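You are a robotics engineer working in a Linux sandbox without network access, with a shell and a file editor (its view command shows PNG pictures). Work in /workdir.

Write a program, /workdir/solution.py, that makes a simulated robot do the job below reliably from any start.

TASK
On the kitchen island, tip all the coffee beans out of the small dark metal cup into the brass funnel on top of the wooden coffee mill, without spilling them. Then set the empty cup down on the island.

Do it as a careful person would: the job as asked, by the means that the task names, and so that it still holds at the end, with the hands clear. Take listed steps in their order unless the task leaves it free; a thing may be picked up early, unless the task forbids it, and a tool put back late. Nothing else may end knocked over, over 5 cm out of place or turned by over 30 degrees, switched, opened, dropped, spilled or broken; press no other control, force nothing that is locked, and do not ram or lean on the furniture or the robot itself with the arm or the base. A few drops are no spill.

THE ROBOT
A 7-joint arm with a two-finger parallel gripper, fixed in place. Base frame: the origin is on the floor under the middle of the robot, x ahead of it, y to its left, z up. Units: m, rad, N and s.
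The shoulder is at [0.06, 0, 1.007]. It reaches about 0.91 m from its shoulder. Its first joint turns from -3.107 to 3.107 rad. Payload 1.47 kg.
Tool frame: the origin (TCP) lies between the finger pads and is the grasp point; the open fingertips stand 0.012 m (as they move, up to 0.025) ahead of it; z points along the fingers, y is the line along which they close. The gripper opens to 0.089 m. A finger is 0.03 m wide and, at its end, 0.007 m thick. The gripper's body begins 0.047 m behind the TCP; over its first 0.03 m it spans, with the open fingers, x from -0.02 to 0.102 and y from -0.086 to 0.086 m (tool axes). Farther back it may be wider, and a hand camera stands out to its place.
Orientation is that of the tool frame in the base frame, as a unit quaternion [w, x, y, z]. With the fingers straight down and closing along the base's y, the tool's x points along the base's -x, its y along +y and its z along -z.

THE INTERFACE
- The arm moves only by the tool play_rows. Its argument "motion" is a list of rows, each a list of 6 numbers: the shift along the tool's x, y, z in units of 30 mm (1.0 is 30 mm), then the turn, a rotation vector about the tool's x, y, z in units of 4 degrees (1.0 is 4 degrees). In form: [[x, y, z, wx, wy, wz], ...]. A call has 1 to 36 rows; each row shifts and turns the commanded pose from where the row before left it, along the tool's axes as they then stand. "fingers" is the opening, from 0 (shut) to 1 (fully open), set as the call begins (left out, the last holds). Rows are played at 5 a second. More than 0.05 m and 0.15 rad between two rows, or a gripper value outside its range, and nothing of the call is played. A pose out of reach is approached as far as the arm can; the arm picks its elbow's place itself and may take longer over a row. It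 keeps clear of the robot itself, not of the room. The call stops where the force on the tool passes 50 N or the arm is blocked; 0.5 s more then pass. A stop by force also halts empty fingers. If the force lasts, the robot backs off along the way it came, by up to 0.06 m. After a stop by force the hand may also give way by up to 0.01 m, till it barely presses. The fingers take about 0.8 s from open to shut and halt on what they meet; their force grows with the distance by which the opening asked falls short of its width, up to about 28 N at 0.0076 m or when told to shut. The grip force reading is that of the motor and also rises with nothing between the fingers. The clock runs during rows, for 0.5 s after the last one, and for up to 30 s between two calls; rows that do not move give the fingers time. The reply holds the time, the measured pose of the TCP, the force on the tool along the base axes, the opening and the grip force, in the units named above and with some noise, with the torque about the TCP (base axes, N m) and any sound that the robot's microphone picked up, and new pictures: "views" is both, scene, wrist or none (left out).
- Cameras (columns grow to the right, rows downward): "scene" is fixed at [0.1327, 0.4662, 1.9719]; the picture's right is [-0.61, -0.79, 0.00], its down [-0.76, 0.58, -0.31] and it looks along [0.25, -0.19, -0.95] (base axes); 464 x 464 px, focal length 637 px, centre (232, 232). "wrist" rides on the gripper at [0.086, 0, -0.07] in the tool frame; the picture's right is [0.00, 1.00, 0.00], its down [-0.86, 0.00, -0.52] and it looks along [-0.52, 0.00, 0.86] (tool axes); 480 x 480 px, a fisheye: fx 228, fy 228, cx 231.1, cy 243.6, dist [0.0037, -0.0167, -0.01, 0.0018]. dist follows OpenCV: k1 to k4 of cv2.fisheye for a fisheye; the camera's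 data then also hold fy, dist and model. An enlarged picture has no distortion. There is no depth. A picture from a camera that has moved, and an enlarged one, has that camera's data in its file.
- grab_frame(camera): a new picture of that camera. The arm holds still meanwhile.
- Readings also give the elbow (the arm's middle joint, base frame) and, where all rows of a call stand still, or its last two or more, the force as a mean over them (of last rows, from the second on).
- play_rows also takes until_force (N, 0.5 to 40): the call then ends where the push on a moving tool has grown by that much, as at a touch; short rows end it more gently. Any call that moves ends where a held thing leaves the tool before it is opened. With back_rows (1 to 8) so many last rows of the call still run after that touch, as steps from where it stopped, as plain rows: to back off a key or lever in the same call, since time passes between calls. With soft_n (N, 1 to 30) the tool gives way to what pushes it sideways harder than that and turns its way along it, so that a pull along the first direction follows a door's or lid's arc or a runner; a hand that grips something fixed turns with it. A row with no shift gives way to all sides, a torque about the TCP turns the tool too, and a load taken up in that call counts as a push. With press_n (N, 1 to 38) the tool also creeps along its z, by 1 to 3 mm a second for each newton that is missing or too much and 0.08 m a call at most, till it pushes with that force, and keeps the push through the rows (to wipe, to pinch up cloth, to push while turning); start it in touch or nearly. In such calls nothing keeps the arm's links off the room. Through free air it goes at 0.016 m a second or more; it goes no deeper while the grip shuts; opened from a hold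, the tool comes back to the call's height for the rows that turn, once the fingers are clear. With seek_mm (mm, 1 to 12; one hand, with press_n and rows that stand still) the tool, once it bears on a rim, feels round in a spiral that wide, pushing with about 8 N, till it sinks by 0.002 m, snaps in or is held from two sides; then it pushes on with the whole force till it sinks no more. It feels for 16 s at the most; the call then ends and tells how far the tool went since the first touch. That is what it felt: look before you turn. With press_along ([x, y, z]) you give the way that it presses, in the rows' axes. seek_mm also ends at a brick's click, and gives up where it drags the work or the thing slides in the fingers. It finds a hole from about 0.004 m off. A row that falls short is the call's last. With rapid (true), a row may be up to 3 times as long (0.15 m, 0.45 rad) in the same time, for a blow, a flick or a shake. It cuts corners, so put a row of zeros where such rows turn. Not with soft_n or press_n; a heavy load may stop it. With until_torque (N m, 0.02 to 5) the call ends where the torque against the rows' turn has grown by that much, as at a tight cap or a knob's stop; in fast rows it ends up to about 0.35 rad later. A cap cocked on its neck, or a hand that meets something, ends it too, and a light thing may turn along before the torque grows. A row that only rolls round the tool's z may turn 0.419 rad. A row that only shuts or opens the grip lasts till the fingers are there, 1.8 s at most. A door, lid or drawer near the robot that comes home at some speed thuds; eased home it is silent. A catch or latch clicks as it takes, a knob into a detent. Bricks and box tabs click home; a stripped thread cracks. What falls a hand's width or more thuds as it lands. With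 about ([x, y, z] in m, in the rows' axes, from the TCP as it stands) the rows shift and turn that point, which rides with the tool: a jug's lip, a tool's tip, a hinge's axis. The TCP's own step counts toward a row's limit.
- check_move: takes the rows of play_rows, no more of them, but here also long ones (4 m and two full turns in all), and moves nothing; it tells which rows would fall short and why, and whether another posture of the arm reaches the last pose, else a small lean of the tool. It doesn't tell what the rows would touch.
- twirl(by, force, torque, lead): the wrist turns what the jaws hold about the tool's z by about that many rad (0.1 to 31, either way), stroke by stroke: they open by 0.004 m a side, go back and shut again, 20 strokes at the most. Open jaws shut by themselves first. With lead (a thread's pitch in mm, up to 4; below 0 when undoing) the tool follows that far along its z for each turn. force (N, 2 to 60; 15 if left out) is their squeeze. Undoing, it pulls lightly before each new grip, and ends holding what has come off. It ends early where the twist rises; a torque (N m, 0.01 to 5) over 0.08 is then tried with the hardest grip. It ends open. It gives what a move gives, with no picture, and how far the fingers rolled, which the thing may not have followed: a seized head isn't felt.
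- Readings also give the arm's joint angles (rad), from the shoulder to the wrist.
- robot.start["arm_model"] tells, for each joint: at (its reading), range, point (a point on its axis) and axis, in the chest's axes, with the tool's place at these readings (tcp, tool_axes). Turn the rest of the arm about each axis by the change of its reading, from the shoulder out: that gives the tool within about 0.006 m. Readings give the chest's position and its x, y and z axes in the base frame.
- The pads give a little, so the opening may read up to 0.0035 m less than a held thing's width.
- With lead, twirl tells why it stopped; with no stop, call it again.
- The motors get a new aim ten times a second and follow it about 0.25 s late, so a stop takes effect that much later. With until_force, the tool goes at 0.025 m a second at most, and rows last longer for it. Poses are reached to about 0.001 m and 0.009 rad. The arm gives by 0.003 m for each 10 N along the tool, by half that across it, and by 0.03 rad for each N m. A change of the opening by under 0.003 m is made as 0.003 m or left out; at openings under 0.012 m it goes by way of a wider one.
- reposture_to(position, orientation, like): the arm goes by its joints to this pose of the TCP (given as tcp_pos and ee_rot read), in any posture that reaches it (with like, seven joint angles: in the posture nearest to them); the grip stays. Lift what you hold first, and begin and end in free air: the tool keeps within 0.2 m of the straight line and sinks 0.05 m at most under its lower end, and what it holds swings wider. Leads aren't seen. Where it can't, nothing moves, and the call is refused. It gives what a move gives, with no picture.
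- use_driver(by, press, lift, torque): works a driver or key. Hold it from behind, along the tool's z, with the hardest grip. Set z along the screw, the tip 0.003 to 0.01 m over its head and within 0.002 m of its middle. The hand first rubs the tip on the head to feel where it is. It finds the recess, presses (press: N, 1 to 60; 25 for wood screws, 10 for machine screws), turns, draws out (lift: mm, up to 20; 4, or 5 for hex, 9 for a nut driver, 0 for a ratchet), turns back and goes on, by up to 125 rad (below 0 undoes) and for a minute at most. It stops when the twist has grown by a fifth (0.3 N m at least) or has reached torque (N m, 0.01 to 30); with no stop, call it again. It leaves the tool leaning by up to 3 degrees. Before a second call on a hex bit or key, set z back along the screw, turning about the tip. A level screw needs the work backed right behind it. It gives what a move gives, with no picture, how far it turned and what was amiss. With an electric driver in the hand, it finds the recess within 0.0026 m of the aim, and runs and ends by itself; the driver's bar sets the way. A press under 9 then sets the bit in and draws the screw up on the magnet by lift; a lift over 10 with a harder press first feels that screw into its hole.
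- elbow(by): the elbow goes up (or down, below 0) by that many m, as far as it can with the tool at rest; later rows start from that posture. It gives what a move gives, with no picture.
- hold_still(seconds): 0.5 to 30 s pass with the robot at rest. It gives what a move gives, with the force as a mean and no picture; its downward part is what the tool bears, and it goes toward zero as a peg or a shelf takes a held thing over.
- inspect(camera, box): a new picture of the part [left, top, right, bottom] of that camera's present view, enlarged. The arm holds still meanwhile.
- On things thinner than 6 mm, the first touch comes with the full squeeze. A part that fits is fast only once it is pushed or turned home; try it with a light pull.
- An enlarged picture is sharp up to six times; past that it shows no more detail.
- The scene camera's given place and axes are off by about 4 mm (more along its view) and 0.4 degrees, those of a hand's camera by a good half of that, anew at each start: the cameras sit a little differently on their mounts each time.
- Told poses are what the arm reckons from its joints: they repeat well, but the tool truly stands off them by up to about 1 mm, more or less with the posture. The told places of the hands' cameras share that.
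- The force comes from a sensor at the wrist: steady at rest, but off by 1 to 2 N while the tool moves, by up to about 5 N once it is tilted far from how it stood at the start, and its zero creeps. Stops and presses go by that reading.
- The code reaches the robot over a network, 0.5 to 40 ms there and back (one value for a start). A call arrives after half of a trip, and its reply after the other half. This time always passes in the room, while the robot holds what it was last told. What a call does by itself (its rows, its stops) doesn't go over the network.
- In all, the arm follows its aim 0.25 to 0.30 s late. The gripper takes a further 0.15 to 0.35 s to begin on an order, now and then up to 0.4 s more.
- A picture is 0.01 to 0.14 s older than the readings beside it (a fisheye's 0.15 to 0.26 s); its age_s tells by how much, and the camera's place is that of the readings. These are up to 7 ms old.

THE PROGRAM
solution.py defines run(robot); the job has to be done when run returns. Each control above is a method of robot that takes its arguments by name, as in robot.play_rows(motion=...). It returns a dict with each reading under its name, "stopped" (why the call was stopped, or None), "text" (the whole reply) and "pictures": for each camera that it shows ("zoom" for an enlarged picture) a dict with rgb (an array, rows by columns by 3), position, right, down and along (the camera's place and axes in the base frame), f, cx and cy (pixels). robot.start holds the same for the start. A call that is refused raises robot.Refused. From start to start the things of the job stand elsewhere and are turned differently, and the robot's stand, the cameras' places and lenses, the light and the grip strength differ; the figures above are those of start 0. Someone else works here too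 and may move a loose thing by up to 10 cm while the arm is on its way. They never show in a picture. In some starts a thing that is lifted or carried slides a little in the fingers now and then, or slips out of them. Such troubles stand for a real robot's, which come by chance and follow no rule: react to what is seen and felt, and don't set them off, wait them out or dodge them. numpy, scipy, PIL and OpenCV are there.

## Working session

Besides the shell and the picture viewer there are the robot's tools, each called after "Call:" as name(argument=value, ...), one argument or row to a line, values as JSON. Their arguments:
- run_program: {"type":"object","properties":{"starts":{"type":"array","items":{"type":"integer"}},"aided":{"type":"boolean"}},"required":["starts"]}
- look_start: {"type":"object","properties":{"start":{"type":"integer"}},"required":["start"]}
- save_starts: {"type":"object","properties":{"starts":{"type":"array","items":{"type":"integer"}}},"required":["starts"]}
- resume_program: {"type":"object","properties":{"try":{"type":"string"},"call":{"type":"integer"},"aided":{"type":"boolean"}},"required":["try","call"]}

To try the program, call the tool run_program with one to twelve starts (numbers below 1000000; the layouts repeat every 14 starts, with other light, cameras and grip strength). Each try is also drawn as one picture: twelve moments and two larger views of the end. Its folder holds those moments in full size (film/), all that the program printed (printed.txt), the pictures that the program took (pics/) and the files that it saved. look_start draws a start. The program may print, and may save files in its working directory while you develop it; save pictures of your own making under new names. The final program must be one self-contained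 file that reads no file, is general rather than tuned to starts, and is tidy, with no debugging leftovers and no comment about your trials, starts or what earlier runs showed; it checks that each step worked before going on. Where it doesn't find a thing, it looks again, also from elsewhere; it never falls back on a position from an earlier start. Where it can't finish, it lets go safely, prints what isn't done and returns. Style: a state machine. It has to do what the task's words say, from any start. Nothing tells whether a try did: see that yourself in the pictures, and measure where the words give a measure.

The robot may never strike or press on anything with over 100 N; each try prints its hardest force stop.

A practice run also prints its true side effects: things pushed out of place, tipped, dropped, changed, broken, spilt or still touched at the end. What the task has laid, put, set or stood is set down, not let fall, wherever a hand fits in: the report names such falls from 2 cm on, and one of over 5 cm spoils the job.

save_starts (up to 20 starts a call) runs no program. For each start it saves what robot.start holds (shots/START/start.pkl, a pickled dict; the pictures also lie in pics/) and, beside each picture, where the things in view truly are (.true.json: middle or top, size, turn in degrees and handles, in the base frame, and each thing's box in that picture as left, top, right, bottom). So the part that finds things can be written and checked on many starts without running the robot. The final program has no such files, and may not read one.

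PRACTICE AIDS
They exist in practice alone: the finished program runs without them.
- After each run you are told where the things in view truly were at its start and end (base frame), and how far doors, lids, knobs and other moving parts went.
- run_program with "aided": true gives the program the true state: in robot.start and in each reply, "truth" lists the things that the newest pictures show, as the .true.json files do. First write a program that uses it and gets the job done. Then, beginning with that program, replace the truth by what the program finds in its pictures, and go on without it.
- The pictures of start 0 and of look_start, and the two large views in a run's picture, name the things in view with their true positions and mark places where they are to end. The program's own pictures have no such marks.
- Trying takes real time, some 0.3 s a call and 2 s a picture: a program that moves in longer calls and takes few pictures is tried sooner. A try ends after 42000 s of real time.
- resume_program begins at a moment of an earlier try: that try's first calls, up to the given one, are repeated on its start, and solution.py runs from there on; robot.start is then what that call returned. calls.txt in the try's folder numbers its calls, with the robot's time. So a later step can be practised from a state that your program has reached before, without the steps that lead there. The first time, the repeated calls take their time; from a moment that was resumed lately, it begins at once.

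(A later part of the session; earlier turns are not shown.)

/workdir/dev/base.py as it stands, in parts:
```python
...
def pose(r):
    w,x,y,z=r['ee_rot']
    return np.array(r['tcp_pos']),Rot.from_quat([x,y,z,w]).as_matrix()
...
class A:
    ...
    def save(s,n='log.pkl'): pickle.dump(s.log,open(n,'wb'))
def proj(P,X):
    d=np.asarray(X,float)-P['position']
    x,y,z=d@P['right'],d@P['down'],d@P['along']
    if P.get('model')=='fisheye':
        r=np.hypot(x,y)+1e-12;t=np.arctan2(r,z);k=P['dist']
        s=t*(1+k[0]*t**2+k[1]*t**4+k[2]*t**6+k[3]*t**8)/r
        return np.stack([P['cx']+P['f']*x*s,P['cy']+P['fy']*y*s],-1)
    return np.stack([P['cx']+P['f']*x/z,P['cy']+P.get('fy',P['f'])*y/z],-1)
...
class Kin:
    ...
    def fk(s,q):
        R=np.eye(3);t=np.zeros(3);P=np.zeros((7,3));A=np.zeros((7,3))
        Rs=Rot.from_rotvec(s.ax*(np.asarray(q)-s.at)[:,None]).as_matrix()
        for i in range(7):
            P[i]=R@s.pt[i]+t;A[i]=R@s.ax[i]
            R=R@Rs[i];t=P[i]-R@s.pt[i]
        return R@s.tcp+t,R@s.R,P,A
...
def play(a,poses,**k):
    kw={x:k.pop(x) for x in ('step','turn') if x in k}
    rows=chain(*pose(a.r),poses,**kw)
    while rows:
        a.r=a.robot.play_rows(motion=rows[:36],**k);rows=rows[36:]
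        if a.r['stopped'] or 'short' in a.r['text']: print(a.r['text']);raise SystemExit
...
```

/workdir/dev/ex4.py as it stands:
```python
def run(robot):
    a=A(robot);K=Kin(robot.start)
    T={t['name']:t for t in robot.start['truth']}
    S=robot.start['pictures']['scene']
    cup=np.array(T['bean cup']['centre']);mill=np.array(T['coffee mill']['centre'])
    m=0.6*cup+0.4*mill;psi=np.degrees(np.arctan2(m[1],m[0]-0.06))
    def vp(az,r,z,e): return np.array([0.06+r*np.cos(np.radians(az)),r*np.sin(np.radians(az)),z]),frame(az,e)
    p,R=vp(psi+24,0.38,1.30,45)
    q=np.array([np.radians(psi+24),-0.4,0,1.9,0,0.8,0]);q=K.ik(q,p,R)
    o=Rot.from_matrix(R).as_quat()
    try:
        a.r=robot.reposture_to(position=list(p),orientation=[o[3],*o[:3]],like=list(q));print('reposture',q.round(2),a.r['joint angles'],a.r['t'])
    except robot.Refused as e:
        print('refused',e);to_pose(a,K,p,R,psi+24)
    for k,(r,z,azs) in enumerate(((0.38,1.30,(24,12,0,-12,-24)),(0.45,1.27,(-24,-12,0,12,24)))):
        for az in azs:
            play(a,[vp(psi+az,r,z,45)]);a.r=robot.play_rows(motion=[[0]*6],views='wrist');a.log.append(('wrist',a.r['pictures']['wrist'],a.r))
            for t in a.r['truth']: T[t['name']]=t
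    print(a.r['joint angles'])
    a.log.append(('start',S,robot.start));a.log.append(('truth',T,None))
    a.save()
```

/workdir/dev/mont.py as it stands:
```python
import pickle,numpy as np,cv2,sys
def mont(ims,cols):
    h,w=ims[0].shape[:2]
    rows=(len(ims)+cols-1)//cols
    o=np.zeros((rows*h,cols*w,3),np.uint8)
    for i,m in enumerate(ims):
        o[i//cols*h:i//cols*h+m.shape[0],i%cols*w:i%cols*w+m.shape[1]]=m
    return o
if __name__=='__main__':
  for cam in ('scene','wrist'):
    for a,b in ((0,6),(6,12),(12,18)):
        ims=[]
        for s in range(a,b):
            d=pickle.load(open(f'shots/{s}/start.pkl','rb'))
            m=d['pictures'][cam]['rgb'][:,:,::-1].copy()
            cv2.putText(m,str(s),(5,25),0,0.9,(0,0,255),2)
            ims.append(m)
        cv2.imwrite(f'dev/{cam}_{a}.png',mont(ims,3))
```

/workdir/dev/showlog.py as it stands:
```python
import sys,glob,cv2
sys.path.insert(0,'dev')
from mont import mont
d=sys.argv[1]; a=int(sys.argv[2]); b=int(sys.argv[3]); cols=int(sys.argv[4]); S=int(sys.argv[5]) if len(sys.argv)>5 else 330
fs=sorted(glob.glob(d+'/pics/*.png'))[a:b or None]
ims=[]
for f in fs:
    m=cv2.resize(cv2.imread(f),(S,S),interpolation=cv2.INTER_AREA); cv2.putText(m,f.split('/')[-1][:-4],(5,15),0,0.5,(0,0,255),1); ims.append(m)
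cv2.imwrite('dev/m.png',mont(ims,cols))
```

Call:
run_program(
  starts=[0,1,6,11],
  aided=true,
)

```text
start 0: the program ran to its end; ended at 25 s after 23 calls; force stops 0; side effects: none; picture: runs/011_start0/film.png
truly, at the start (base frame, m): bean cup middle [0.314, 0.579, 0.93], turned -83.0 degrees; coffee mill middle [0.442, 0.328, 0.998], turned 177.0 degrees; mill crank middle [0.348, 0.333, 1.053], turned to -0.0 degrees (shut 0.0, open 360.0)
truly, at the end (base frame, m): bean cup middle [0.314, 0.579, 0.93], turned -83.0 degrees; coffee mill middle [0.442, 0.328, 0.998], turned 177.0 degrees; mill crank middle [0.348, 0.333, 1.053], turned to -0.0 degrees (shut 0.0, open 360.0); strawberry middle [0.109, 0.38, 0.919], turned 110.0 degrees; strawberry middle [0.063, 0.41, 0.919], turned 90.0 degrees; small bowl middle [0.085, 0.565, 0.926], turned -90.0 degrees; rice jar middle [0.23, 0.58, 0.955], turned -90.0 degrees; strawberry middle [0.065, 0.35, 0.919], turned 100.0 degrees; soda maker head middle [0.422, 0.667, 1.328], slid to 0.0005 (shut 0.0, open 0.131); berry punnet middle [0.085, 0.38, 0.91], turned -90.0 degrees; sponge middle [0.25, 0.35, 0.916]; gas cylinder middle [0.43, 0.588, 1.047], turned -90.0 degrees; kitchen scale tare button middle [0.049, 0.675, 0.919], slid to -0.0 (shut 0.0, open 0.002); soda maker middle [0.43, 0.67, 1.137], turned -90.0 degrees
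truly, parts that move: mill crank turns from 0 (shut) to 360 (open) degrees: -0 at the start, -0 to -0 on the way, -0 at the end; soda maker head slides from 0 (shut) to 131 (open) mm: 0.5 at the start, 0.5 to 0.5 on the way, 0.5 at the end; mill drawer slides from 0 (shut) to 75 (open) mm: 0 at the start, 0 to 0 on the way, 0 at the end; kitchen scale tare button slides from 0 (shut) to 2 (open) mm: -0 at the start, -0 to -0 on the way, -0 at the end
refused it found no way there; nothing moved
target q [ 1.42 -0.74 -0.    2.06 -0.    1.04 -0.  ]
go [0.116 0.376 1.3  ] err [-0.0001 -0.0006  0.0007] [-0.003 -0.002  0.002] None [0.766, -0.813, 0.3, 2.03, 0.517, 1.159, -0.387] 7.2
[0.768, -0.642, 0.414, 2.025, 0.482, 0.956, -0.332]

start 1: the program ran to its end; ended at 26 s after 21 calls; force stops 0; side effects: none; picture: runs/011_start1/film.png
truly, at the start (base frame, m): bean cup middle [0.712, 0.199, 0.93], turned -139.0 degrees; coffee mill middle [0.706, -0.069, 0.998], turned 158.0 degrees; mill crank middle [0.619, -0.033, 1.053], turned to -0.0 degrees (shut 0.0, open 360.0)
truly, at the end (base frame, m): bean cup middle [0.712, 0.199, 0.93], turned -139.0 degrees; coffee mill middle [0.706, -0.069, 0.998], turned 158.0 degrees; strawberry middle [0.452, 0.227, 0.919], turned 65.0 degrees; strawberry middle [0.4, 0.237, 0.919], turned 55.0 degrees; strawberry middle [0.441, 0.281, 0.919], turned 45.0 degrees; berry punnet middle [0.435, 0.244, 0.91], turned -135.0 degrees; sponge middle [0.53, 0.106, 0.916]; mill crank middle [0.619, -0.033, 1.053], turned to -0.0 degrees (shut 0.0, open 360.0); small bowl middle [0.566, 0.375, 0.926], turned -135.0 degrees; rice jar middle [0.679, 0.283, 0.955], turned -135.0 degrees; soda maker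 head middle [0.876, 0.209, 1.328], slid to 0.0005 (shut 0.0, open 0.131)
truly, parts that move: mill crank turns from 0 (shut) to 360 (open) degrees: -0 at the start, -0 to -0 on the way, -0 at the end; mill drawer slides from 0 (shut) to 75 (open) mm: 0 at the start, 0 to 0 on the way, 0 at the end; soda maker head slides from 0 (shut) to 131 (open) mm: 0.5 at the start, 0.5 to 0.5 on the way, 0.5 at the end
reposture [ 0.56 -0.74  0.    2.06  0.    1.04 -0.  ] [-0.995, -0.489, 0.724, 1.393, -2.297, -1.456, 2.545] 8.2
[-1.267, -0.475, 1.052, 1.339, -2.251, -1.344, 2.571]

start 6: the program ran to its end; ended at 1 s after 2 calls; force stops 0; side effects: none; picture: runs/011_start6/film.png
truly, at the start (base frame, m): bean cup middle [0.2, 0.532, 0.93], turned 96.0 degrees; coffee mill middle [0.403, 0.433, 0.998], turned -25.0 degrees; strawberry middle [0.015, 0.4, 0.919], turned 100.0 degrees; strawberry middle [0.059, 0.43, 0.919], turned 110.0 degrees
truly, at the end (base frame, m): bean cup middle [0.2, 0.532, 0.93], turned 96.0 degrees; coffee mill middle [0.403, 0.433, 0.998], turned -25.0 degrees; strawberry middle [0.015, 0.4, 0.919], turned 100.0 degrees; strawberry middle [0.059, 0.43, 0.919], turned 110.0 degrees; strawberry middle [0.013, 0.46, 0.919], turned 90.0 degrees; berry punnet middle [0.035, 0.43, 0.91], turned -90.0 degrees
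refused it found no way there; nothing moved
target q [ 1.57 -0.74 -0.    2.06 -0.    1.04 -0.  ]
t: 1.1
tcp_pos: [-0.0151, 0.3342, 1.3325]
ee_rot: [0.041, 0.028, 0.999, 0.013]
force: [0.9, -0.3, -0.1]
torque: [0.04, 0.13, 0.01]
grip_width: 0.0888
finger_force: 0.0
joint angles: [0.674, 0.353, 1.901, 0.834, -0.604, 2.395, -0.934]
elbow: [0.0949, 0.092, 1.2881]
out of reach, approached as far as the arm can: row 2 (row 2: the arm would meet the robot's body; short by 0.004 m and 0.017 rad)
joints allow a turn about the tool's z of: [0.0, -2.269]
chest position: [0.0, -0.0, 1.0069]
chest axes: [[1.0, 0.0, 0.0], [0.0, 1.0, 0.0], [0.0, 0.0, 1.0]]

start 11: the program ran to its end; ended at 26 s after 23 calls; force stops 0; side effects: none; picture: runs/011_start11/film.png
truly, at the start (base frame, m): bean cup middle [0.367, 0.67, 0.93], turned -17.0 degrees; coffee mill middle [0.43, 0.477, 0.998], turned -7.0 degrees; strawberry middle [0.115, 0.4, 0.919], turned 100.0 degrees
truly, at the end (base frame, m): bean cup middle [0.367, 0.67, 0.93], turned -17.0 degrees; coffee mill middle [0.43, 0.477, 0.998], turned -7.0 degrees; strawberry middle [0.113, 0.46, 0.919], turned 90.0 degrees; strawberry middle [0.115, 0.4, 0.919], turned 100.0 degrees; strawberry middle [0.159, 0.43, 0.919], turned 110.0 degrees; berry punnet middle [0.135, 0.43, 0.91], turned -90.0 degrees; small bowl middle [0.135, 0.615, 0.926], turned -90.0 degrees; sponge middle [0.3, 0.4, 0.916]; rice jar middle [0.28, 0.63, 0.955], turned -90.0 degrees; kitchen scale tare button middle [0.099, 0.725, 0.919], slid to -0.0 (shut 0.0, open 0.002)
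truly, parts that move: mill crank turns from 0 (shut) to 360 (open) degrees: -0 at the start, -0 to -0 on the way, -0 at the end; mill drawer slides from 0 (shut) to 75 (open) mm: 0 at the start, 0 to 0 on the way, 0 at the end; soda maker head slides from 0 (shut) to 131 (open) mm: 0.5 at the start, 0.5 to 0.5 on the way, 0.5 at the end; kitchen scale tare button slides from 0 (shut) to 2 (open) mm: -0 at the start, -0 to -0 on the way, -0 at the end
refused it found no way there; nothing moved
target q [ 1.48 -0.74 -0.    2.05 -0.    1.04  0.  ]
go [0.095 0.378 1.3  ] err [-0.0001  0.0005  0.0003] [ 0.001  0.006 -0.001] None [1.159, -0.754, 0.159, 2.04, 0.251, 1.077, -0.188] 7.1
[1.175, -0.579, 0.199, 2.039, 0.225, 0.897, -0.162]
```

```bash
cd /workdir; cat > dev/ex5.py <<'E'
def run(robot):
    a=A(robot);K=Kin(robot.start)
    def rp(q):
        q=np.array(q,float);p,R=K.fk(q)[:2];o=Rot.from_matrix(R).as_quat();t=time.time()
        try:
            a.r=robot.reposture_to(position=list(p),orientation=[o[3],*o[:3]],like=list(q));print('ok',p.round(2),q.round(2),a.r['joint angles'],a.r['t'],round(time.time()-t,1))
        except robot.Refused as e: print('refused',p.round(2),q.round(2),e)
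    q0=np.array(a.r['joint angles']);p,R=pose(a.r);az=min(np.arctan2(p[1],p[0]-0.06),1.2)
    rp([az,-0.1,0,1.1,0,2.14,q0[6]])
    rp([az,-0.1,0,1.1,0,2.14,0])
    rp([az,-0.3,0,1.6,0,1.3,0])
    rp([az,-0.5,0,1.9,0,1.0,0])
    rp([az,-0.74,0,2.06,0,1.04,0])
    rp([0.5,-0.5,0,1.9,0,1.0,0])
    rp([0.5,-0.74,0,2.06,0,1.04,0])
    rp([1.5,-0.5,0,1.9,0,1.0,0])
    rp([1.7,-0.5,0,1.9,0,1.0,0])
E
cat dev/base.py dev/ex5.py > solution.py
```

```text
(no output)
```

Call:
run_program(
  starts=[6,1],
  aided=true,
)

```text
start 6: the program ran to its end; ended at 16 s after 9 calls; force stops 0; side effects: none; picture: runs/012_start6/film.png
truly, at the start (base frame, m): bean cup middle [0.2, 0.532, 0.93], turned 96.0 degrees; coffee mill middle [0.403, 0.433, 0.998], turned -25.0 degrees; strawberry middle [0.015, 0.4, 0.919], turned 100.0 degrees; strawberry middle [0.059, 0.43, 0.919], turned 110.0 degrees
truly, at the end (base frame, m): bean cup middle [0.2, 0.532, 0.93], turned 96.0 degrees; coffee mill middle [0.403, 0.433, 0.998], turned -25.0 degrees; strawberry middle [0.013, 0.46, 0.919], turned 90.0 degrees; strawberry middle [0.015, 0.4, 0.919], turned 100.0 degrees; strawberry middle [0.059, 0.43, 0.919], turned 110.0 degrees; berry punnet middle [0.035, 0.43, 0.91], turned -90.0 degrees; small bowl middle [0.035, 0.615, 0.926], turned -90.0 degrees; sponge middle [0.2, 0.4, 0.916]; rice jar middle [0.18, 0.63, 0.955], turned -90.0 degrees
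truly, parts that move: mill crank turns from 0 (shut) to 360 (open) degrees: -0 at the start, -0 to -0 on the way, -0 at the end; soda maker head slides from 0 (shut) to 131 (open) mm: 0.5 at the start, 0.5 to 0.5 on the way, 0.5 at the end; mill drawer slides from 0 (shut) to 75 (open) mm: 0 at the start, 0 to 0 on the way, 0 at the end; fizz key slides from 0 (shut) to 3 (open) mm: -0 at the start, -0 to -0 on the way, -0 at the end
ok [0.19 0.32 1.31] [ 1.2  -0.1   0.    1.1   0.    2.14 -1.02] [1.1, -0.099, 0.082, 1.101, 0.014, 2.14, -1.03] 3.0 3.8
ok [0.19 0.32 1.31] [ 1.2  -0.1   0.    1.1   0.    2.14  0.  ] [1.021, -0.101, 0.154, 1.101, 0.019, 2.14, -0.017] 4.8 2.2
ok [0.23 0.43 1.3 ] [ 1.2 -0.3  0.   1.6  0.   1.3  0. ] [1.154, -0.298, 0.035, 1.597, 0.017, 1.302, -0.01] 6.5 2.1
ok [0.22 0.42 1.29] [ 1.2 -0.5  0.   1.9  0.   1.   0. ] [1.15, -0.501, 0.033, 1.902, 0.031, 1.0, -0.019] 7.6 1.5
ok [0.2  0.36 1.3 ] [ 1.2  -0.74  0.    2.06  0.    1.04  0.  ] [1.204, -0.74, 0.0, 2.061, -0.005, 1.038, 0.005] 8.6 1.2
ok [0.46 0.22 1.29] [ 0.5 -0.5  0.   1.9  0.   1.   0. ] [0.489, -0.499, 0.01, 1.899, 0.007, 1.002, -0.005] 10.9 2.5
ok [0.39 0.18 1.3 ] [ 0.5  -0.74  0.    2.06  0.    1.04  0.  ] [0.487, -0.737, 0.007, 2.056, 0.014, 1.042, -0.01] 12.7 1.9
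ok [0.09 0.45 1.29] [ 1.5 -0.5  0.   1.9  0.   1.   0. ] [1.45, -0.501, 0.033, 1.902, 0.028, 0.997, -0.019] 15.3 3.2
ok [0.   0.45 1.29] [ 1.7 -0.5  0.   1.9  0.   1.   0. ] [1.649, -0.503, 0.033, 1.902, 0.028, 0.998, -0.021] 16.3 1.2

start 1: the program ran to its end; ended at 17 s after 9 calls; force stops 0; side effects: none; picture: runs/012_start1/film.png
truly, at the start (base frame, m): bean cup middle [0.712, 0.199, 0.93], turned -139.0 degrees; coffee mill middle [0.706, -0.069, 0.998], turned 158.0 degrees; mill crank middle [0.619, -0.033, 1.053], turned to -0.0 degrees (shut 0.0, open 360.0)
truly, at the end (base frame, m): bean cup middle [0.712, 0.199, 0.93], turned -139.0 degrees; coffee mill middle [0.706, -0.069, 0.998], turned 158.0 degrees
truly, parts that move: mill crank turns from 0 (shut) to 360 (open) degrees: -0 at the start, -0 to -0 on the way, -0 at the end; soda maker head slides from 0 (shut) to 131 (open) mm: 0.5 at the start, 0.5 to 0.5 on the way, 0.5 at the end
ok [0.38 0.12 1.31] [ 0.36 -0.1   0.    1.1   0.    2.14 -2.46] [0.368, -0.101, -0.014, 1.101, 0.002, 2.14, -2.463] 2.0 2.4
ok [0.38 0.12 1.31] [ 0.36 -0.1   0.    1.1   0.    2.14  0.  ] [0.23, -0.098, 0.106, 1.096, 0.012, 2.143, -0.01] 5.5 3.6
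ok [0.5  0.16 1.3 ] [ 0.36 -0.3   0.    1.6   0.    1.3   0.  ] [0.344, -0.297, 0.009, 1.595, 0.0, 1.306, 0.003] 7.2 2.0
ok [0.48 0.16 1.29] [ 0.36 -0.5   0.    1.9   0.    1.    0.  ] [0.344, -0.501, 0.007, 1.902, 0.009, 0.997, 0.0] 8.3 1.2
ok [0.42 0.13 1.3 ] [ 0.36 -0.74  0.    2.06  0.    1.04  0.  ] [0.342, -0.74, 0.007, 2.059, 0.009, 1.042, -0.005] 9.3 1.1
ok [0.46 0.22 1.29] [ 0.5 -0.5  0.   1.9  0.   1.   0. ] [0.48, -0.499, 0.01, 1.894, 0.014, 1.009, -0.009] 11.1 1.8
ok [0.39 0.18 1.3 ] [ 0.5  -0.74  0.    2.06  0.    1.04  0.  ] [0.476, -0.737, 0.012, 2.058, 0.016, 1.044, -0.012] 12.9 2.0
ok [0.09 0.45 1.29] [ 1.5 -0.5  0.   1.9  0.   1.   0. ] [1.45, -0.499, 0.031, 1.897, 0.03, 1.004, -0.019] 15.5 2.7
ok [0.   0.45 1.29] [ 1.7 -0.5  0.   1.9  0.   1.   0. ] [1.646, -0.501, 0.033, 1.899, 0.033, 1.004, -0.023] 16.6 1.2
```

```bash
cd /workdir; python3 - <<'E'
s=open('dev/ex4.py').read()
i=s.index("    p,R=vp(psi+24");j=s.index("    for k,(r,z,azs)")
s=s[:i]+'''    def rp(q):
        q=np.array(q,float);p,R=K.fk(q)[:2];o=Rot.from_matrix(R).as_quat()
        a.r=robot.reposture_to(position=list(p),orientation=[o[3],*o[:3]],like=list(q))
    q0=np.array(a.r['joint angles']);p,R=pose(a.r);az=min(np.arctan2(p[1],p[0]-0.06),1.2)
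    rp([az,-0.1,0,1.1,0,2.14,q0[6]]);rp([az,-0.1,0,1.1,0,2.14,0]);rp([az,-0.74,0,2.06,0,1.04,0])
    a1=np.radians(psi+24)
    rp([(az+a1)/2,-0.74,0,2.06,0,1.04,0]);rp([a1,-0.74,0,2.06,0,1.04,0])
'''+s[j:]
s=s.replace("    print(a.r['joint angles'])\n","").replace("a.save()","a.save('survey.pkl')")
open('dev/ex4.py','w').write(s)
E
cat dev/base.py dev/ex4.py > solution.py
```

```text
(no output)
```

Call:
run_program(
  starts=[0,1,2,3,6,9,11],
  aided=true,
)

```text
start 0: the program crashed; ended at 5 s after 3 calls; force stops 0; side effects: none; picture: runs/013_start0/film.png
truly, at the start (base frame, m): bean cup middle [0.314, 0.579, 0.93], turned -83.0 degrees; coffee mill middle [0.442, 0.328, 0.998], turned 177.0 degrees; mill crank middle [0.348, 0.333, 1.053], turned to -0.0 degrees (shut 0.0, open 360.0)
truly, at the end (base frame, m): bean cup middle [0.314, 0.579, 0.93], turned -83.0 degrees; coffee mill middle [0.442, 0.328, 0.998], turned 177.0 degrees; mill crank middle [0.348, 0.333, 1.053], turned to -0.0 degrees (shut 0.0, open 360.0); mill drawer middle [0.443, 0.349, 0.931], slid to 0.0 (shut 0.0, open 0.075); sponge middle [0.25, 0.35, 0.916]
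truly, parts that move: mill crank turns from 0 (shut) to 360 (open) degrees: -0 at the start, -0 to -0 on the way, -0 at the end; mill drawer slides from 0 (shut) to 75 (open) mm: 0 at the start, 0 to 0 on the way, 0 at the end
Traceback (most recent call last):
  File "solution.py", line 114, in run
    rp([az,-0.1,0,1.1,0,2.14,q0[6]]);rp([az,-0.1,0,1.1,0,2.14,0]);rp([az,-0.74,0,2.06,0,1.04,0])
                                                                  ~~^^^^^^^^^^^^^^^^^^^^^^^^^^^^
  File "solution.py", line 112, in rp
    a.r=robot.reposture_to(position=list(p),orientation=[o[3],*o[:3]],like=list(q))
        ~~~~~~~~~~~~~~~~~~^^^^^^^^^^^^^^^^^^^^^^^^^^^^^^^^^^^^^^^^^^^^^^^^^^^^^^^^^
Refused: it found no way there; nothing moved

start 1: the program crashed; ended at 6 s after 3 calls; force stops 0; side effects: none; picture: runs/013_start1/film.png
truly, at the start (base frame, m): bean cup middle [0.712, 0.199, 0.93], turned -139.0 degrees; coffee mill middle [0.706, -0.069, 0.998], turned 158.0 degrees; mill crank middle [0.619, -0.033, 1.053], turned to -0.0 degrees (shut 0.0, open 360.0)
truly, at the end (base frame, m): bean cup middle [0.712, 0.199, 0.93], turned -139.0 degrees; coffee mill middle [0.706, -0.069, 0.998], turned 158.0 degrees; mill crank middle [0.619, -0.033, 1.053], turned to -0.0 degrees (shut 0.0, open 360.0); strawberry middle [0.4, 0.237, 0.919], turned 55.0 degrees; strawberry middle [0.452, 0.227, 0.919], turned 65.0 degrees; sponge middle [0.53, 0.106, 0.916]; berry punnet middle [0.435, 0.244, 0.91], turned -135.0 degrees; strawberry middle [0.441, 0.281, 0.919], turned 45.0 degrees
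truly, parts that move: mill crank turns from 0 (shut) to 360 (open) degrees: -0 at the start, -0 to -0 on the way, -0 at the end
Traceback (most recent call last):
  File "solution.py", line 114, in run
    rp([az,-0.1,0,1.1,0,2.14,q0[6]]);rp([az,-0.1,0,1.1,0,2.14,0]);rp([az,-0.74,0,2.06,0,1.04,0])
                                                                  ~~^^^^^^^^^^^^^^^^^^^^^^^^^^^^
  File "solution.py", line 112, in rp
    a.r=robot.reposture_to(position=list(p),orientation=[o[3],*o[:3]],like=list(q))
        ~~~~~~~~~~~~~~~~~~^^^^^^^^^^^^^^^^^^^^^^^^^^^^^^^^^^^^^^^^^^^^^^^^^^^^^^^^^
Refused: it found no way there; nothing moved

start 2: the program crashed; ended at 5 s after 3 calls; force stops 0; side effects: none; picture: runs/013_start2/film.png
truly, at the start (base frame, m): bean cup middle [0.552, 0.206, 0.93], turned -55.0 degrees; coffee mill middle [0.573, 0.041, 0.998], turned 53.0 degrees
truly, at the end (base frame, m): bean cup middle [0.552, 0.206, 0.93], turned -55.0 degrees; coffee mill middle [0.573, 0.041, 0.998], turned 53.0 degrees; mill crank middle [0.63, 0.116, 1.053], turned to -0.0 degrees (shut 0.0, open 360.0)
truly, parts that move: mill crank turns from 0 (shut) to 360 (open) degrees: -0 at the start, -0 to -0 on the way, -0 at the end
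Traceback (most recent call last):
  File "solution.py", line 114, in run
    rp([az,-0.1,0,1.1,0,2.14,q0[6]]);rp([az,-0.1,0,1.1,0,2.14,0]);rp([az,-0.74,0,2.06,0,1.04,0])
                                                                  ~~^^^^^^^^^^^^^^^^^^^^^^^^^^^^
  File "solution.py", line 112, in rp
    a.r=robot.reposture_to(position=list(p),orientation=[o[3],*o[:3]],like=list(q))
        ~~~~~~~~~~~~~~~~~~^^^^^^^^^^^^^^^^^^^^^^^^^^^^^^^^^^^^^^^^^^^^^^^^^^^^^^^^^
Refused: it found no way there; nothing moved

start 3: the program crashed; ended at 11 s after 4 calls; force stops 0; side effects: none; picture: runs/013_start3/film.png
truly, at the start (base frame, m): bean cup middle [0.217, 0.495, 0.93], turned 99.0 degrees; coffee mill middle [0.335, 0.439, 0.998], turned 0.0 degrees
truly, at the end (base frame, m): bean cup middle [0.217, 0.495, 0.93], turned 99.0 degrees; coffee mill middle [0.335, 0.439, 0.998], turned 0.0 degrees
Traceback (most recent call last):
  File "solution.py", line 116, in run
    rp([(az+a1)/2,-0.74,0,2.06,0,1.04,0]);rp([a1,-0.74,0,2.06,0,1.04,0])
    ~~^^^^^^^^^^^^^^^^^^^^^^^^^^^^^^^^^^^
  File "solution.py", line 112, in rp
    a.r=robot.reposture_to(position=list(p),orientation=[o[3],*o[:3]],like=list(q))
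        ~~~~~~~~~~~~~~~~~~^^^^^^^^^^^^^^^^^^^^^^^^^^^^^^^^^^^^^^^^^^^^^^^^^^^^^^^^^
Refused: it found no way there; nothing moved

start 6: the program crashed; ended at 5 s after 3 calls; force stops 0; side effects: none; picture: runs/013_start6/film.png
truly, at the start (base frame, m): bean cup middle [0.2, 0.532, 0.93], turned 96.0 degrees; coffee mill middle [0.403, 0.433, 0.998], turned -25.0 degrees; strawberry middle [0.015, 0.4, 0.919], turned 100.0 degrees; strawberry middle [0.059, 0.43, 0.919], turned 110.0 degrees
truly, at the end (base frame, m): bean cup middle [0.2, 0.532, 0.93], turned 96.0 degrees; coffee mill middle [0.403, 0.433, 0.998], turned -25.0 degrees; sponge middle [0.2, 0.4, 0.916]; mill crank middle [0.488, 0.394, 1.053], turned to -0.0 degrees (shut 0.0, open 360.0); strawberry middle [0.059, 0.43, 0.919], turned 110.0 degrees; strawberry middle [0.015, 0.4, 0.919], turned 100.0 degrees; soda maker head middle [0.372, 0.717, 1.328], slid to 0.0005 (shut 0.0, open 0.131); mill drawer middle [0.394, 0.414, 0.931], slid to 0.0 (shut 0.0, open 0.075); berry punnet middle [0.035, 0.43, 0.91], turned -90.0 degrees; strawberry middle [0.013, 0.46, 0.919], turned 90.0 degrees
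truly, parts that move: mill crank turns from 0 (shut) to 360 (open) degrees: -0 at the start, -0 to -0 on the way, -0 at the end; soda maker head slides from 0 (shut) to 131 (open) mm: 0.5 at the start, 0.5 to 0.5 on the way, 0.5 at the end; mill drawer slides from 0 (shut) to 75 (open) mm: 0 at the start, 0 to 0 on the way, 0 at the end
Traceback (most recent call last):
  File "solution.py", line 114, in run
    rp([az,-0.1,0,1.1,0,2.14,q0[6]]);rp([az,-0.1,0,1.1,0,2.14,0]);rp([az,-0.74,0,2.06,0,1.04,0])
                                                                  ~~^^^^^^^^^^^^^^^^^^^^^^^^^^^^
  File "solution.py", line 112, in rp
    a.r=robot.reposture_to(position=list(p),orientation=[o[3],*o[:3]],like=list(q))
        ~~~~~~~~~~~~~~~~~~^^^^^^^^^^^^^^^^^^^^^^^^^^^^^^^^^^^^^^^^^^^^^^^^^^^^^^^^^
Refused: it found no way there; nothing moved

start 9: the program crashed; ended at 6 s after 3 calls; force stops 0; side effects: none; picture: runs/013_start9/film.png
truly, at the start (base frame, m): bean cup middle [0.344, 0.344, 0.93], turned 85.0 degrees; coffee mill middle [0.489, 0.315, 0.998], turned -4.0 degrees
truly, at the end (base frame, m): bean cup middle [0.344, 0.344, 0.93], turned 85.0 degrees; coffee mill middle [0.489, 0.315, 0.998], turned -4.0 degrees; mill crank middle [0.583, 0.308, 1.053], turned to 0.0 degrees (shut 0.0, open 360.0)
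truly, parts that move: mill crank turns from 0 (shut) to 360 (open) degrees: 0 at the start, 0 to 0 on the way, 0 at the end
Traceback (most recent call last):
  File "solution.py", line 114, in run
    rp([az,-0.1,0,1.1,0,2.14,q0[6]]);rp([az,-0.1,0,1.1,0,2.14,0]);rp([az,-0.74,0,2.06,0,1.04,0])
                                                                  ~~^^^^^^^^^^^^^^^^^^^^^^^^^^^^
  File "solution.py", line 112, in rp
    a.r=robot.reposture_to(position=list(p),orientation=[o[3],*o[:3]],like=list(q))
        ~~~~~~~~~~~~~~~~~~^^^^^^^^^^^^^^^^^^^^^^^^^^^^^^^^^^^^^^^^^^^^^^^^^^^^^^^^^
Refused: it found no way there; nothing moved

start 11: the program ran to its end; ended at 28 s after 25 calls; force stops 0; side effects: none; picture: runs/013_start11/film.png
truly, at the start (base frame, m): bean cup middle [0.367, 0.67, 0.93], turned -17.0 degrees; coffee mill middle [0.43, 0.477, 0.998], turned -7.0 degrees; strawberry middle [0.115, 0.4, 0.919], turned 100.0 degrees
truly, at the end (base frame, m): bean cup middle [0.367, 0.67, 0.93], turned -17.0 degrees; coffee mill middle [0.43, 0.477, 0.998], turned -7.0 degrees; strawberry middle [0.113, 0.46, 0.919], turned 90.0 degrees; strawberry middle [0.115, 0.4, 0.919], turned 100.0 degrees; strawberry middle [0.159, 0.43, 0.919], turned 110.0 degrees; berry punnet middle [0.135, 0.43, 0.91], turned -90.0 degrees; small bowl middle [0.135, 0.615, 0.926], turned -90.0 degrees; sponge middle [0.3, 0.4, 0.916]; rice jar middle [0.28, 0.63, 0.955], turned -90.0 degrees; kitchen scale tare button middle [0.099, 0.725, 0.919], slid to -0.0 (shut 0.0, open 0.002)
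truly, parts that move: mill crank turns from 0 (shut) to 360 (open) degrees: -0 at the start, -0 to -0 on the way, -0 at the end; mill drawer slides from 0 (shut) to 75 (open) mm: 0 at the start, 0 to 0 on the way, 0 at the end; soda maker head slides from 0 (shut) to 131 (open) mm: 0.5 at the start, 0.5 to 0.5 on the way, 0.5 at the end; kitchen scale tare button slides from 0 (shut) to 2 (open) mm: -0 at the start, -0 to -0 on the way, -0 at the end
```

```bash
cd /workdir; python3 - <<'E'
s=open('dev/ex4.py').read()
i=s.index("    rp([az,-0.1,0,1.1,0,2.14,q0[6]])");j=s.index("    for k,(r,z,azs)")
s=s[:i]+'''    def gl(q):
        q=np.array(q,float);q0=np.array(a.r['joint angles'])
        play(a,[K.fk(q0+(q-q0)*f)[:2] for f in np.linspace(0,1,20)[1:]])
    a1=np.radians(psi+24);az=min(a1,1.2)
    for q in ([az,-0.1,0,1.1,0,2.14,q0[6]],[az,-0.1,0,1.1,0,2.14,0]):
        try: rp(q)
        except robot.Refused: print('refused',q);gl(q)
    gl([az,-0.74,0,2.06,0,1.04,0]);gl([a1,-0.74,0,2.06,0,1.04,0]);print(a1,a.r['joint angles'])
'''+s[j:]
open('dev/ex4.py','w').write(s)
E
cat dev/base.py dev/ex4.py > solution.py
```

```text
(no output)
```

Call:
run_program(
  starts=[0,1,3,6,9],
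  aided=true,
)

```text
start 0: the program ran to its end; ended at 32 s after 24 calls; force stops 0; side effects: none; picture: runs/014_start0/film.png
truly, at the start (base frame, m): bean cup middle [0.314, 0.579, 0.93], turned -83.0 degrees; coffee mill middle [0.442, 0.328, 0.998], turned 177.0 degrees; mill crank middle [0.348, 0.333, 1.053], turned to -0.0 degrees (shut 0.0, open 360.0)
truly, at the end (base frame, m): bean cup middle [0.314, 0.579, 0.93], turned -83.0 degrees; coffee mill middle [0.442, 0.328, 0.998], turned 177.0 degrees; mill crank middle [0.348, 0.333, 1.053], turned to -0.0 degrees (shut 0.0, open 360.0); strawberry middle [0.109, 0.38, 0.919], turned 110.0 degrees; strawberry middle [0.063, 0.41, 0.919], turned 90.0 degrees; small bowl middle [0.085, 0.565, 0.926], turned -90.0 degrees; rice jar middle [0.23, 0.58, 0.955], turned -90.0 degrees; strawberry middle [0.065, 0.35, 0.919], turned 100.0 degrees; soda maker head middle [0.422, 0.667, 1.328], slid to 0.0005 (shut 0.0, open 0.131); berry punnet middle [0.085, 0.38, 0.91], turned -90.0 degrees; sponge middle [0.25, 0.35, 0.916]; gas cylinder middle [0.43, 0.588, 1.047], turned -90.0 degrees; soda maker middle [0.43, 0.67, 1.137], turned -90.0 degrees
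truly, parts that move: mill crank turns from 0 (shut) to 360 (open) degrees: -0 at the start, -0 to -0 on the way, -0 at the end; soda maker head slides from 0 (shut) to 131 (open) mm: 0.5 at the start, 0.5 to 0.5 on the way, 0.5 at the end; mill drawer slides from 0 (shut) to 75 (open) mm: 0 at the start, 0 to 0 on the way, 0 at the end
1.4220003118993785 [1.279, -0.74, 0.073, 2.053, 0.112, 1.051, -0.084]

start 1: the program ran to its end; ended at 32 s after 24 calls; force stops 0; side effects: none; picture: runs/014_start1/film.png
truly, at the start (base frame, m): bean cup middle [0.712, 0.199, 0.93], turned -139.0 degrees; coffee mill middle [0.706, -0.069, 0.998], turned 158.0 degrees; mill crank middle [0.619, -0.033, 1.053], turned to -0.0 degrees (shut 0.0, open 360.0)
truly, at the end (base frame, m): bean cup middle [0.712, 0.199, 0.93], turned -139.0 degrees; coffee mill middle [0.706, -0.069, 0.998], turned 158.0 degrees; strawberry middle [0.452, 0.227, 0.919], turned 65.0 degrees; strawberry middle [0.4, 0.237, 0.919], turned 55.0 degrees; strawberry middle [0.441, 0.281, 0.919], turned 45.0 degrees; berry punnet middle [0.435, 0.244, 0.91], turned -135.0 degrees; sponge middle [0.53, 0.106, 0.916]; mill crank middle [0.619, -0.033, 1.053], turned to -0.0 degrees (shut 0.0, open 360.0); small bowl middle [0.566, 0.375, 0.926], turned -135.0 degrees; rice jar middle [0.679, 0.283, 0.955], turned -135.0 degrees; soda maker head middle [0.876, 0.209, 1.328], slid to 0.0005 (shut 0.0, open 0.131)
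truly, parts that move: mill crank turns from 0 (shut) to 360 (open) degrees: -0 at the start, -0 to -0 on the way, -0 at the end; mill drawer slides from 0 (shut) to 75 (open) mm: 0 at the start, 0 to 0 on the way, 0 at the end; soda maker head slides from 0 (shut) to 131 (open) mm: 0.5 at the start, 0.5 to 0.5 on the way, 0.5 at the end
0.5592671303345386 [0.438, -0.747, 0.063, 2.061, 0.093, 1.04, -0.072]

start 3: the program ran to its end; ended at 33 s after 24 calls; force stops 0; side effects: none; picture: runs/014_start3/film.png
truly, at the start (base frame, m): bean cup middle [0.217, 0.495, 0.93], turned 99.0 degrees; coffee mill middle [0.335, 0.439, 0.998], turned 0.0 degrees
truly, at the end (base frame, m): bean cup middle [0.217, 0.495, 0.93], turned 99.0 degrees; coffee mill middle [0.335, 0.439, 0.998], turned 0.0 degrees; strawberry middle [0.013, 0.41, 0.919], turned 90.0 degrees; strawberry middle [0.059, 0.38, 0.919], turned 110.0 degrees; small bowl middle [0.035, 0.565, 0.926], turned -90.0 degrees; strawberry middle [0.015, 0.35, 0.919], turned 100.0 degrees; berry punnet middle [0.035, 0.38, 0.91], turned -90.0 degrees; rice jar middle [0.18, 0.58, 0.955], turned -90.0 degrees; soda maker head middle [0.372, 0.667, 1.328], slid to 0.0005 (shut 0.0, open 0.131); sponge middle [0.2, 0.35, 0.916]; kitchen scale tare button middle [-0.001, 0.675, 0.919], slid to -0.0 (shut 0.0, open 0.002); gas cylinder middle [0.38, 0.588, 1.047], turned -90.0 degrees; mill crank middle [0.429, 0.44, 1.053], turned to -0.0 degrees (shut 0.0, open 360.0); mill drawer middle [0.335, 0.418, 0.931], slid to 0.0 (shut 0.0, open 0.075)
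truly, parts that move: mill crank turns from 0 (shut) to 360 (open) degrees: -0 at the start, -0 to -0 on the way, -0 at the end; soda maker head slides from 0 (shut) to 131 (open) mm: 0.5 at the start, 0.5 to 0.5 on the way, 0.5 at the end; mill drawer slides from 0 (shut) to 75 (open) mm: 0 at the start, 0 to 0 on the way, 0 at the end; kitchen scale tare button slides from 0 (shut) to 2 (open) mm: -0 at the start, -0 to -0 on the way, -0 at the end
1.5818249897390924 [1.255, -0.759, 0.162, 2.054, 0.258, 1.066, -0.202]

start 6: the program ran to its end; ended at 32 s after 24 calls; force stops 0; side effects: none; picture: runs/014_start6/film.png
truly, at the start (base frame, m): bean cup middle [0.2, 0.532, 0.93], turned 96.0 degrees; coffee mill middle [0.403, 0.433, 0.998], turned -25.0 degrees; strawberry middle [0.015, 0.4, 0.919], turned 100.0 degrees; strawberry middle [0.059, 0.43, 0.919], turned 110.0 degrees
truly, at the end (base frame, m): bean cup middle [0.2, 0.532, 0.93], turned 96.0 degrees; coffee mill middle [0.403, 0.433, 0.998], turned -25.0 degrees; strawberry middle [0.059, 0.43, 0.919], turned 110.0 degrees; strawberry middle [0.013, 0.46, 0.919], turned 90.0 degrees; strawberry middle [0.015, 0.4, 0.919], turned 100.0 degrees; berry punnet middle [0.035, 0.43, 0.91], turned -90.0 degrees; sponge middle [0.2, 0.4, 0.916]; small bowl middle [0.035, 0.615, 0.926], turned -90.0 degrees; rice jar middle [0.18, 0.63, 0.955], turned -90.0 degrees; soda maker head middle [0.372, 0.717, 1.328], slid to 0.0005 (shut 0.0, open 0.131); gas cylinder middle [0.38, 0.638, 1.047], turned -90.0 degrees
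truly, parts that move: mill crank turns from 0 (shut) to 360 (open) degrees: -0 at the start, -0 to -0 on the way, -0 at the end; soda maker head slides from 0 (shut) to 131 (open) mm: 0.5 at the start, 0.5 to 0.5 on the way, 0.5 at the end; mill drawer slides from 0 (shut) to 75 (open) mm: 0 at the start, 0 to 0 on the way, 0 at the end
1.5674633780075065 [1.363, -0.747, 0.103, 2.058, 0.162, 1.049, -0.127]

start 9: the program ran to its end; ended at 34 s after 24 calls; force stops 0; side effects: none; picture: runs/014_start9/film.png
truly, at the start (base frame, m): bean cup middle [0.344, 0.344, 0.93], turned 85.0 degrees; coffee mill middle [0.489, 0.315, 0.998], turned -4.0 degrees
truly, at the end (base frame, m): bean cup middle [0.344, 0.344, 0.93], turned 85.0 degrees; coffee mill middle [0.489, 0.315, 0.998], turned -4.0 degrees; soda maker head middle [0.422, 0.667, 1.328], slid to 0.0005 (shut 0.0, open 0.131); gas cylinder middle [0.43, 0.588, 1.047], turned -90.0 degrees; sponge middle [0.25, 0.35, 0.916]; rice jar middle [0.23, 0.58, 0.955], turned -90.0 degrees; strawberry middle [0.109, 0.38, 0.919], turned 110.0 degrees; strawberry middle [0.063, 0.41, 0.919], turned 90.0 degrees; berry punnet middle [0.085, 0.38, 0.91], turned -90.0 degrees; strawberry middle [0.065, 0.35, 0.919], turned 100.0 degrees; soda maker middle [0.43, 0.67, 1.137], turned -90.0 degrees; small bowl middle [0.085, 0.565, 0.926], turned -90.0 degrees; mill crank middle [0.583, 0.308, 1.053], turned to 0.0 degrees (shut 0.0, open 360.0); mill drawer middle [0.487, 0.294, 0.931], slid to 0.0 (shut 0.0, open 0.075)
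truly, parts that move: soda maker head slides from 0 (shut) to 131 (open) mm: 0.5 at the start, 0.5 to 0.5 on the way, 0.5 at the end; mill crank turns from 0 (shut) to 360 (open) degrees: 0 at the start, 0 to 0 on the way, 0 at the end; mill drawer slides from 0 (shut) to 75 (open) mm: 0 at the start, 0 to 0 on the way, 0 at the end
1.1900432697932726 [1.004, -0.744, 0.096, 2.058, 0.143, 1.049, -0.112]
```

```bash
cd /workdir; mkdir -p data; for s in 0 1 3 6 9; do cp runs/014_start$s/survey.pkl data/survey$s.pkl; done; cp runs/013_start11/survey.pkl data/survey11.pkl; python3 dev/showlog.py runs/013_start11 2 8 3 480
```

```text
(no output)
```

View /workdir/dev/m.png

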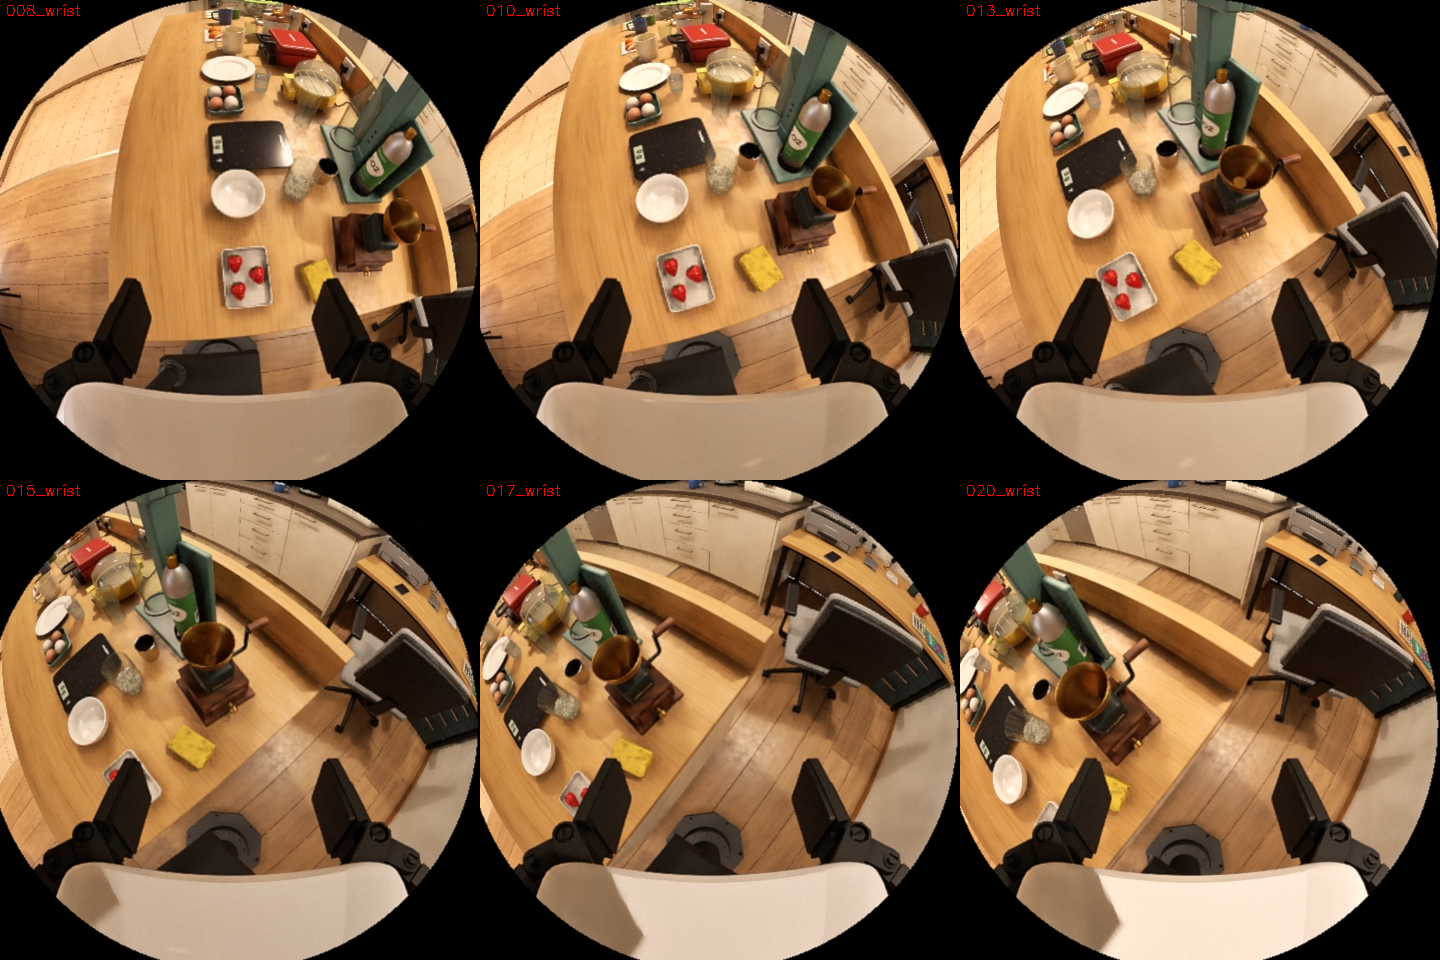

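```bash
cd /workdir; cat > dev/stereo.py <<'E'
import sys;sys.path.insert(0,'dev')
from base import *
from mont import mont
import cv2
from scipy import ndimage as ndi
TABLE=0.9;RES=0.003
def hand_mask(shape=(480,480)):
    m=np.zeros(shape,np.uint8);cv2.circle(m,(236,242),232,1,-1)
    cv2.fillPoly(m,[np.array([(0,480),(0,370),(70,335),(118,268),(145,268),(162,315),(140,376),(320,376),(302,315),(320,268),(347,268),(395,335),(480,370),(480,480)])],0)
    return m
class Ortho:
    def __init__(s,P,org,n):
        s.c=np.array(P['position']);s.org=org;s.n=n
        g=np.stack(np.meshgrid(org[0]+RES*np.arange(n),org[1]+RES*np.arange(n),[TABLE]),-1)[:,:,0]
        u=proj(P,g).astype(np.float32)
        im=cv2.remap(P['rgb'],u[...,0],u[...,1],cv2.INTER_CUBIC).astype(np.float32)
        s.ok=cv2.remap(hand_mask(),u[...,0],u[...,1],cv2.INTER_NEAREST).astype(np.float32)
        s.im=im
        L=np.log(im+12)
        g=L.mean(2)
        s.feat=np.dstack([ (L[...,0]-L[...,2])*0.6,(L[...,1]-(L[...,0]+L[...,2])/2)*1.2,(g-cv2.GaussianBlur(g,(0,0),3))*2.5,g*0.25]).astype(np.float32)
        s.feat[s.ok==0]=1e3
    def to_px(s,z):
        k=(s.c[2]-TABLE)/(s.c[2]-z)
        return k/RES,(s.c[:2]*(1-k)-s.org)/RES   # px = a*xy+b
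def sgm(C,p1,p2):
    S=np.zeros_like(C)
    for A,B in ((C,S),(C.transpose(1,0,2),S.transpose(1,0,2))):
        for a,b in ((A,B),(A[::-1],B[::-1])):
            L=a[0].copy()
            for i in range(len(a)):
                L-=L.min(1,keepdims=True)
                M=np.minimum(L,p2)
                np.minimum(M[:,1:],L[:,:-1]+p1,out=M[:,1:]);np.minimum(M[:,:-1],L[:,1:]+p1,out=M[:,:-1])
                L=M+a[i];b[i]+=L
    return S
def depth(ref,others,p1=0.03,p2=0.5,tr=0.25):
    H=ref.c[2]-TABLE
    ks=np.r_[np.arange(0.34,0.97,0.03),np.arange(0.97,1.6,0.015),1.6*1.025**np.arange(30)]
    zs=ref.c[2]-H/ks
    n=ref.n;C=np.empty((len(zs),n,n),np.float32)
    for l,z in enumerate(zs):
        a,b=ref.to_px(z);cs=[]
        for o in others:
            a2,b2=o.to_px(z);k=a2/a;t=b2-k*b
            w=cv2.warpAffine(o.feat,np.array([[k,0,t[0]],[0,k,t[1]]]),(n,n),flags=cv2.INTER_LINEAR|cv2.WARP_INVERSE_MAP,borderValue=(1e3,)*4)
            d=cv2.transform(cv2.absdiff(w,ref.feat),np.ones((1,4)))
            cs.append(cv2.blur(np.minimum(d,tr),(3,3)))
        cs=np.sort(cs,0);m=max(2,(len(others)+1)//2)
        C[l]=cs[:m].mean(0)
    C=np.ascontiguousarray(C.transpose(1,2,0))
    S=sgm(C,p1,p2);best=S.argmin(2)
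    ref.z=zs[best].astype(np.float32);ref.cost=np.take_along_axis(C,best[...,None],2)[...,0]
    ref.z[ref.ok==0]=np.nan
def col(z,lo=0.85,hi=1.25):
    m=cv2.applyColorMap(np.clip((np.nan_to_num(z,nan=0)-lo)/(hi-lo)*255,0,255).astype(np.uint8),cv2.COLORMAP_TURBO);return m
def load(s):
    L=pickle.load(open(f'data/survey{s}.pkl','rb'));T=L[-1][1];V=[l[1] for l in L if l[0]=='wrist']
    return V,T,L[-2][1]
def build(V,T):
    m=0.6*np.array(T['bean cup']['centre'])+0.4*np.array(T['coffee mill']['centre']);psi=np.arctan2(m[1],m[0]-0.06)
    cen=np.array([0.06+0.72*np.cos(psi),0.72*np.sin(psi)]);n=400
    O=[Ortho(P,cen-n*RES/2,n) for P in V]
    for o in O:
        nb=sorted([x for x in O if x is not o],key=lambda x:np.linalg.norm(x.c-o.c))[:5]
        depth(o,nb)
    return O,m
if __name__=='__main__':
    V,T,S=load(int(sys.argv[1]));t=time.time();O,m=build(V,T);print(time.time()-t)
    pickle.dump([dict(o.__dict__,feat=None) for o in O],open(f'data/ortho{sys.argv[1]}.pkl','wb'))
    ims=[]
    for i in (1,2,6,8): ims+= [np.clip(O[i].im[::-1,:,::-1],0,255).astype(np.uint8),col(O[i].z[::-1])]
    cv2.imwrite('dev/m.png',mont(ims,4))
E
python3 dev/stereo.py 11
```

```text
15.026020288467407
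```

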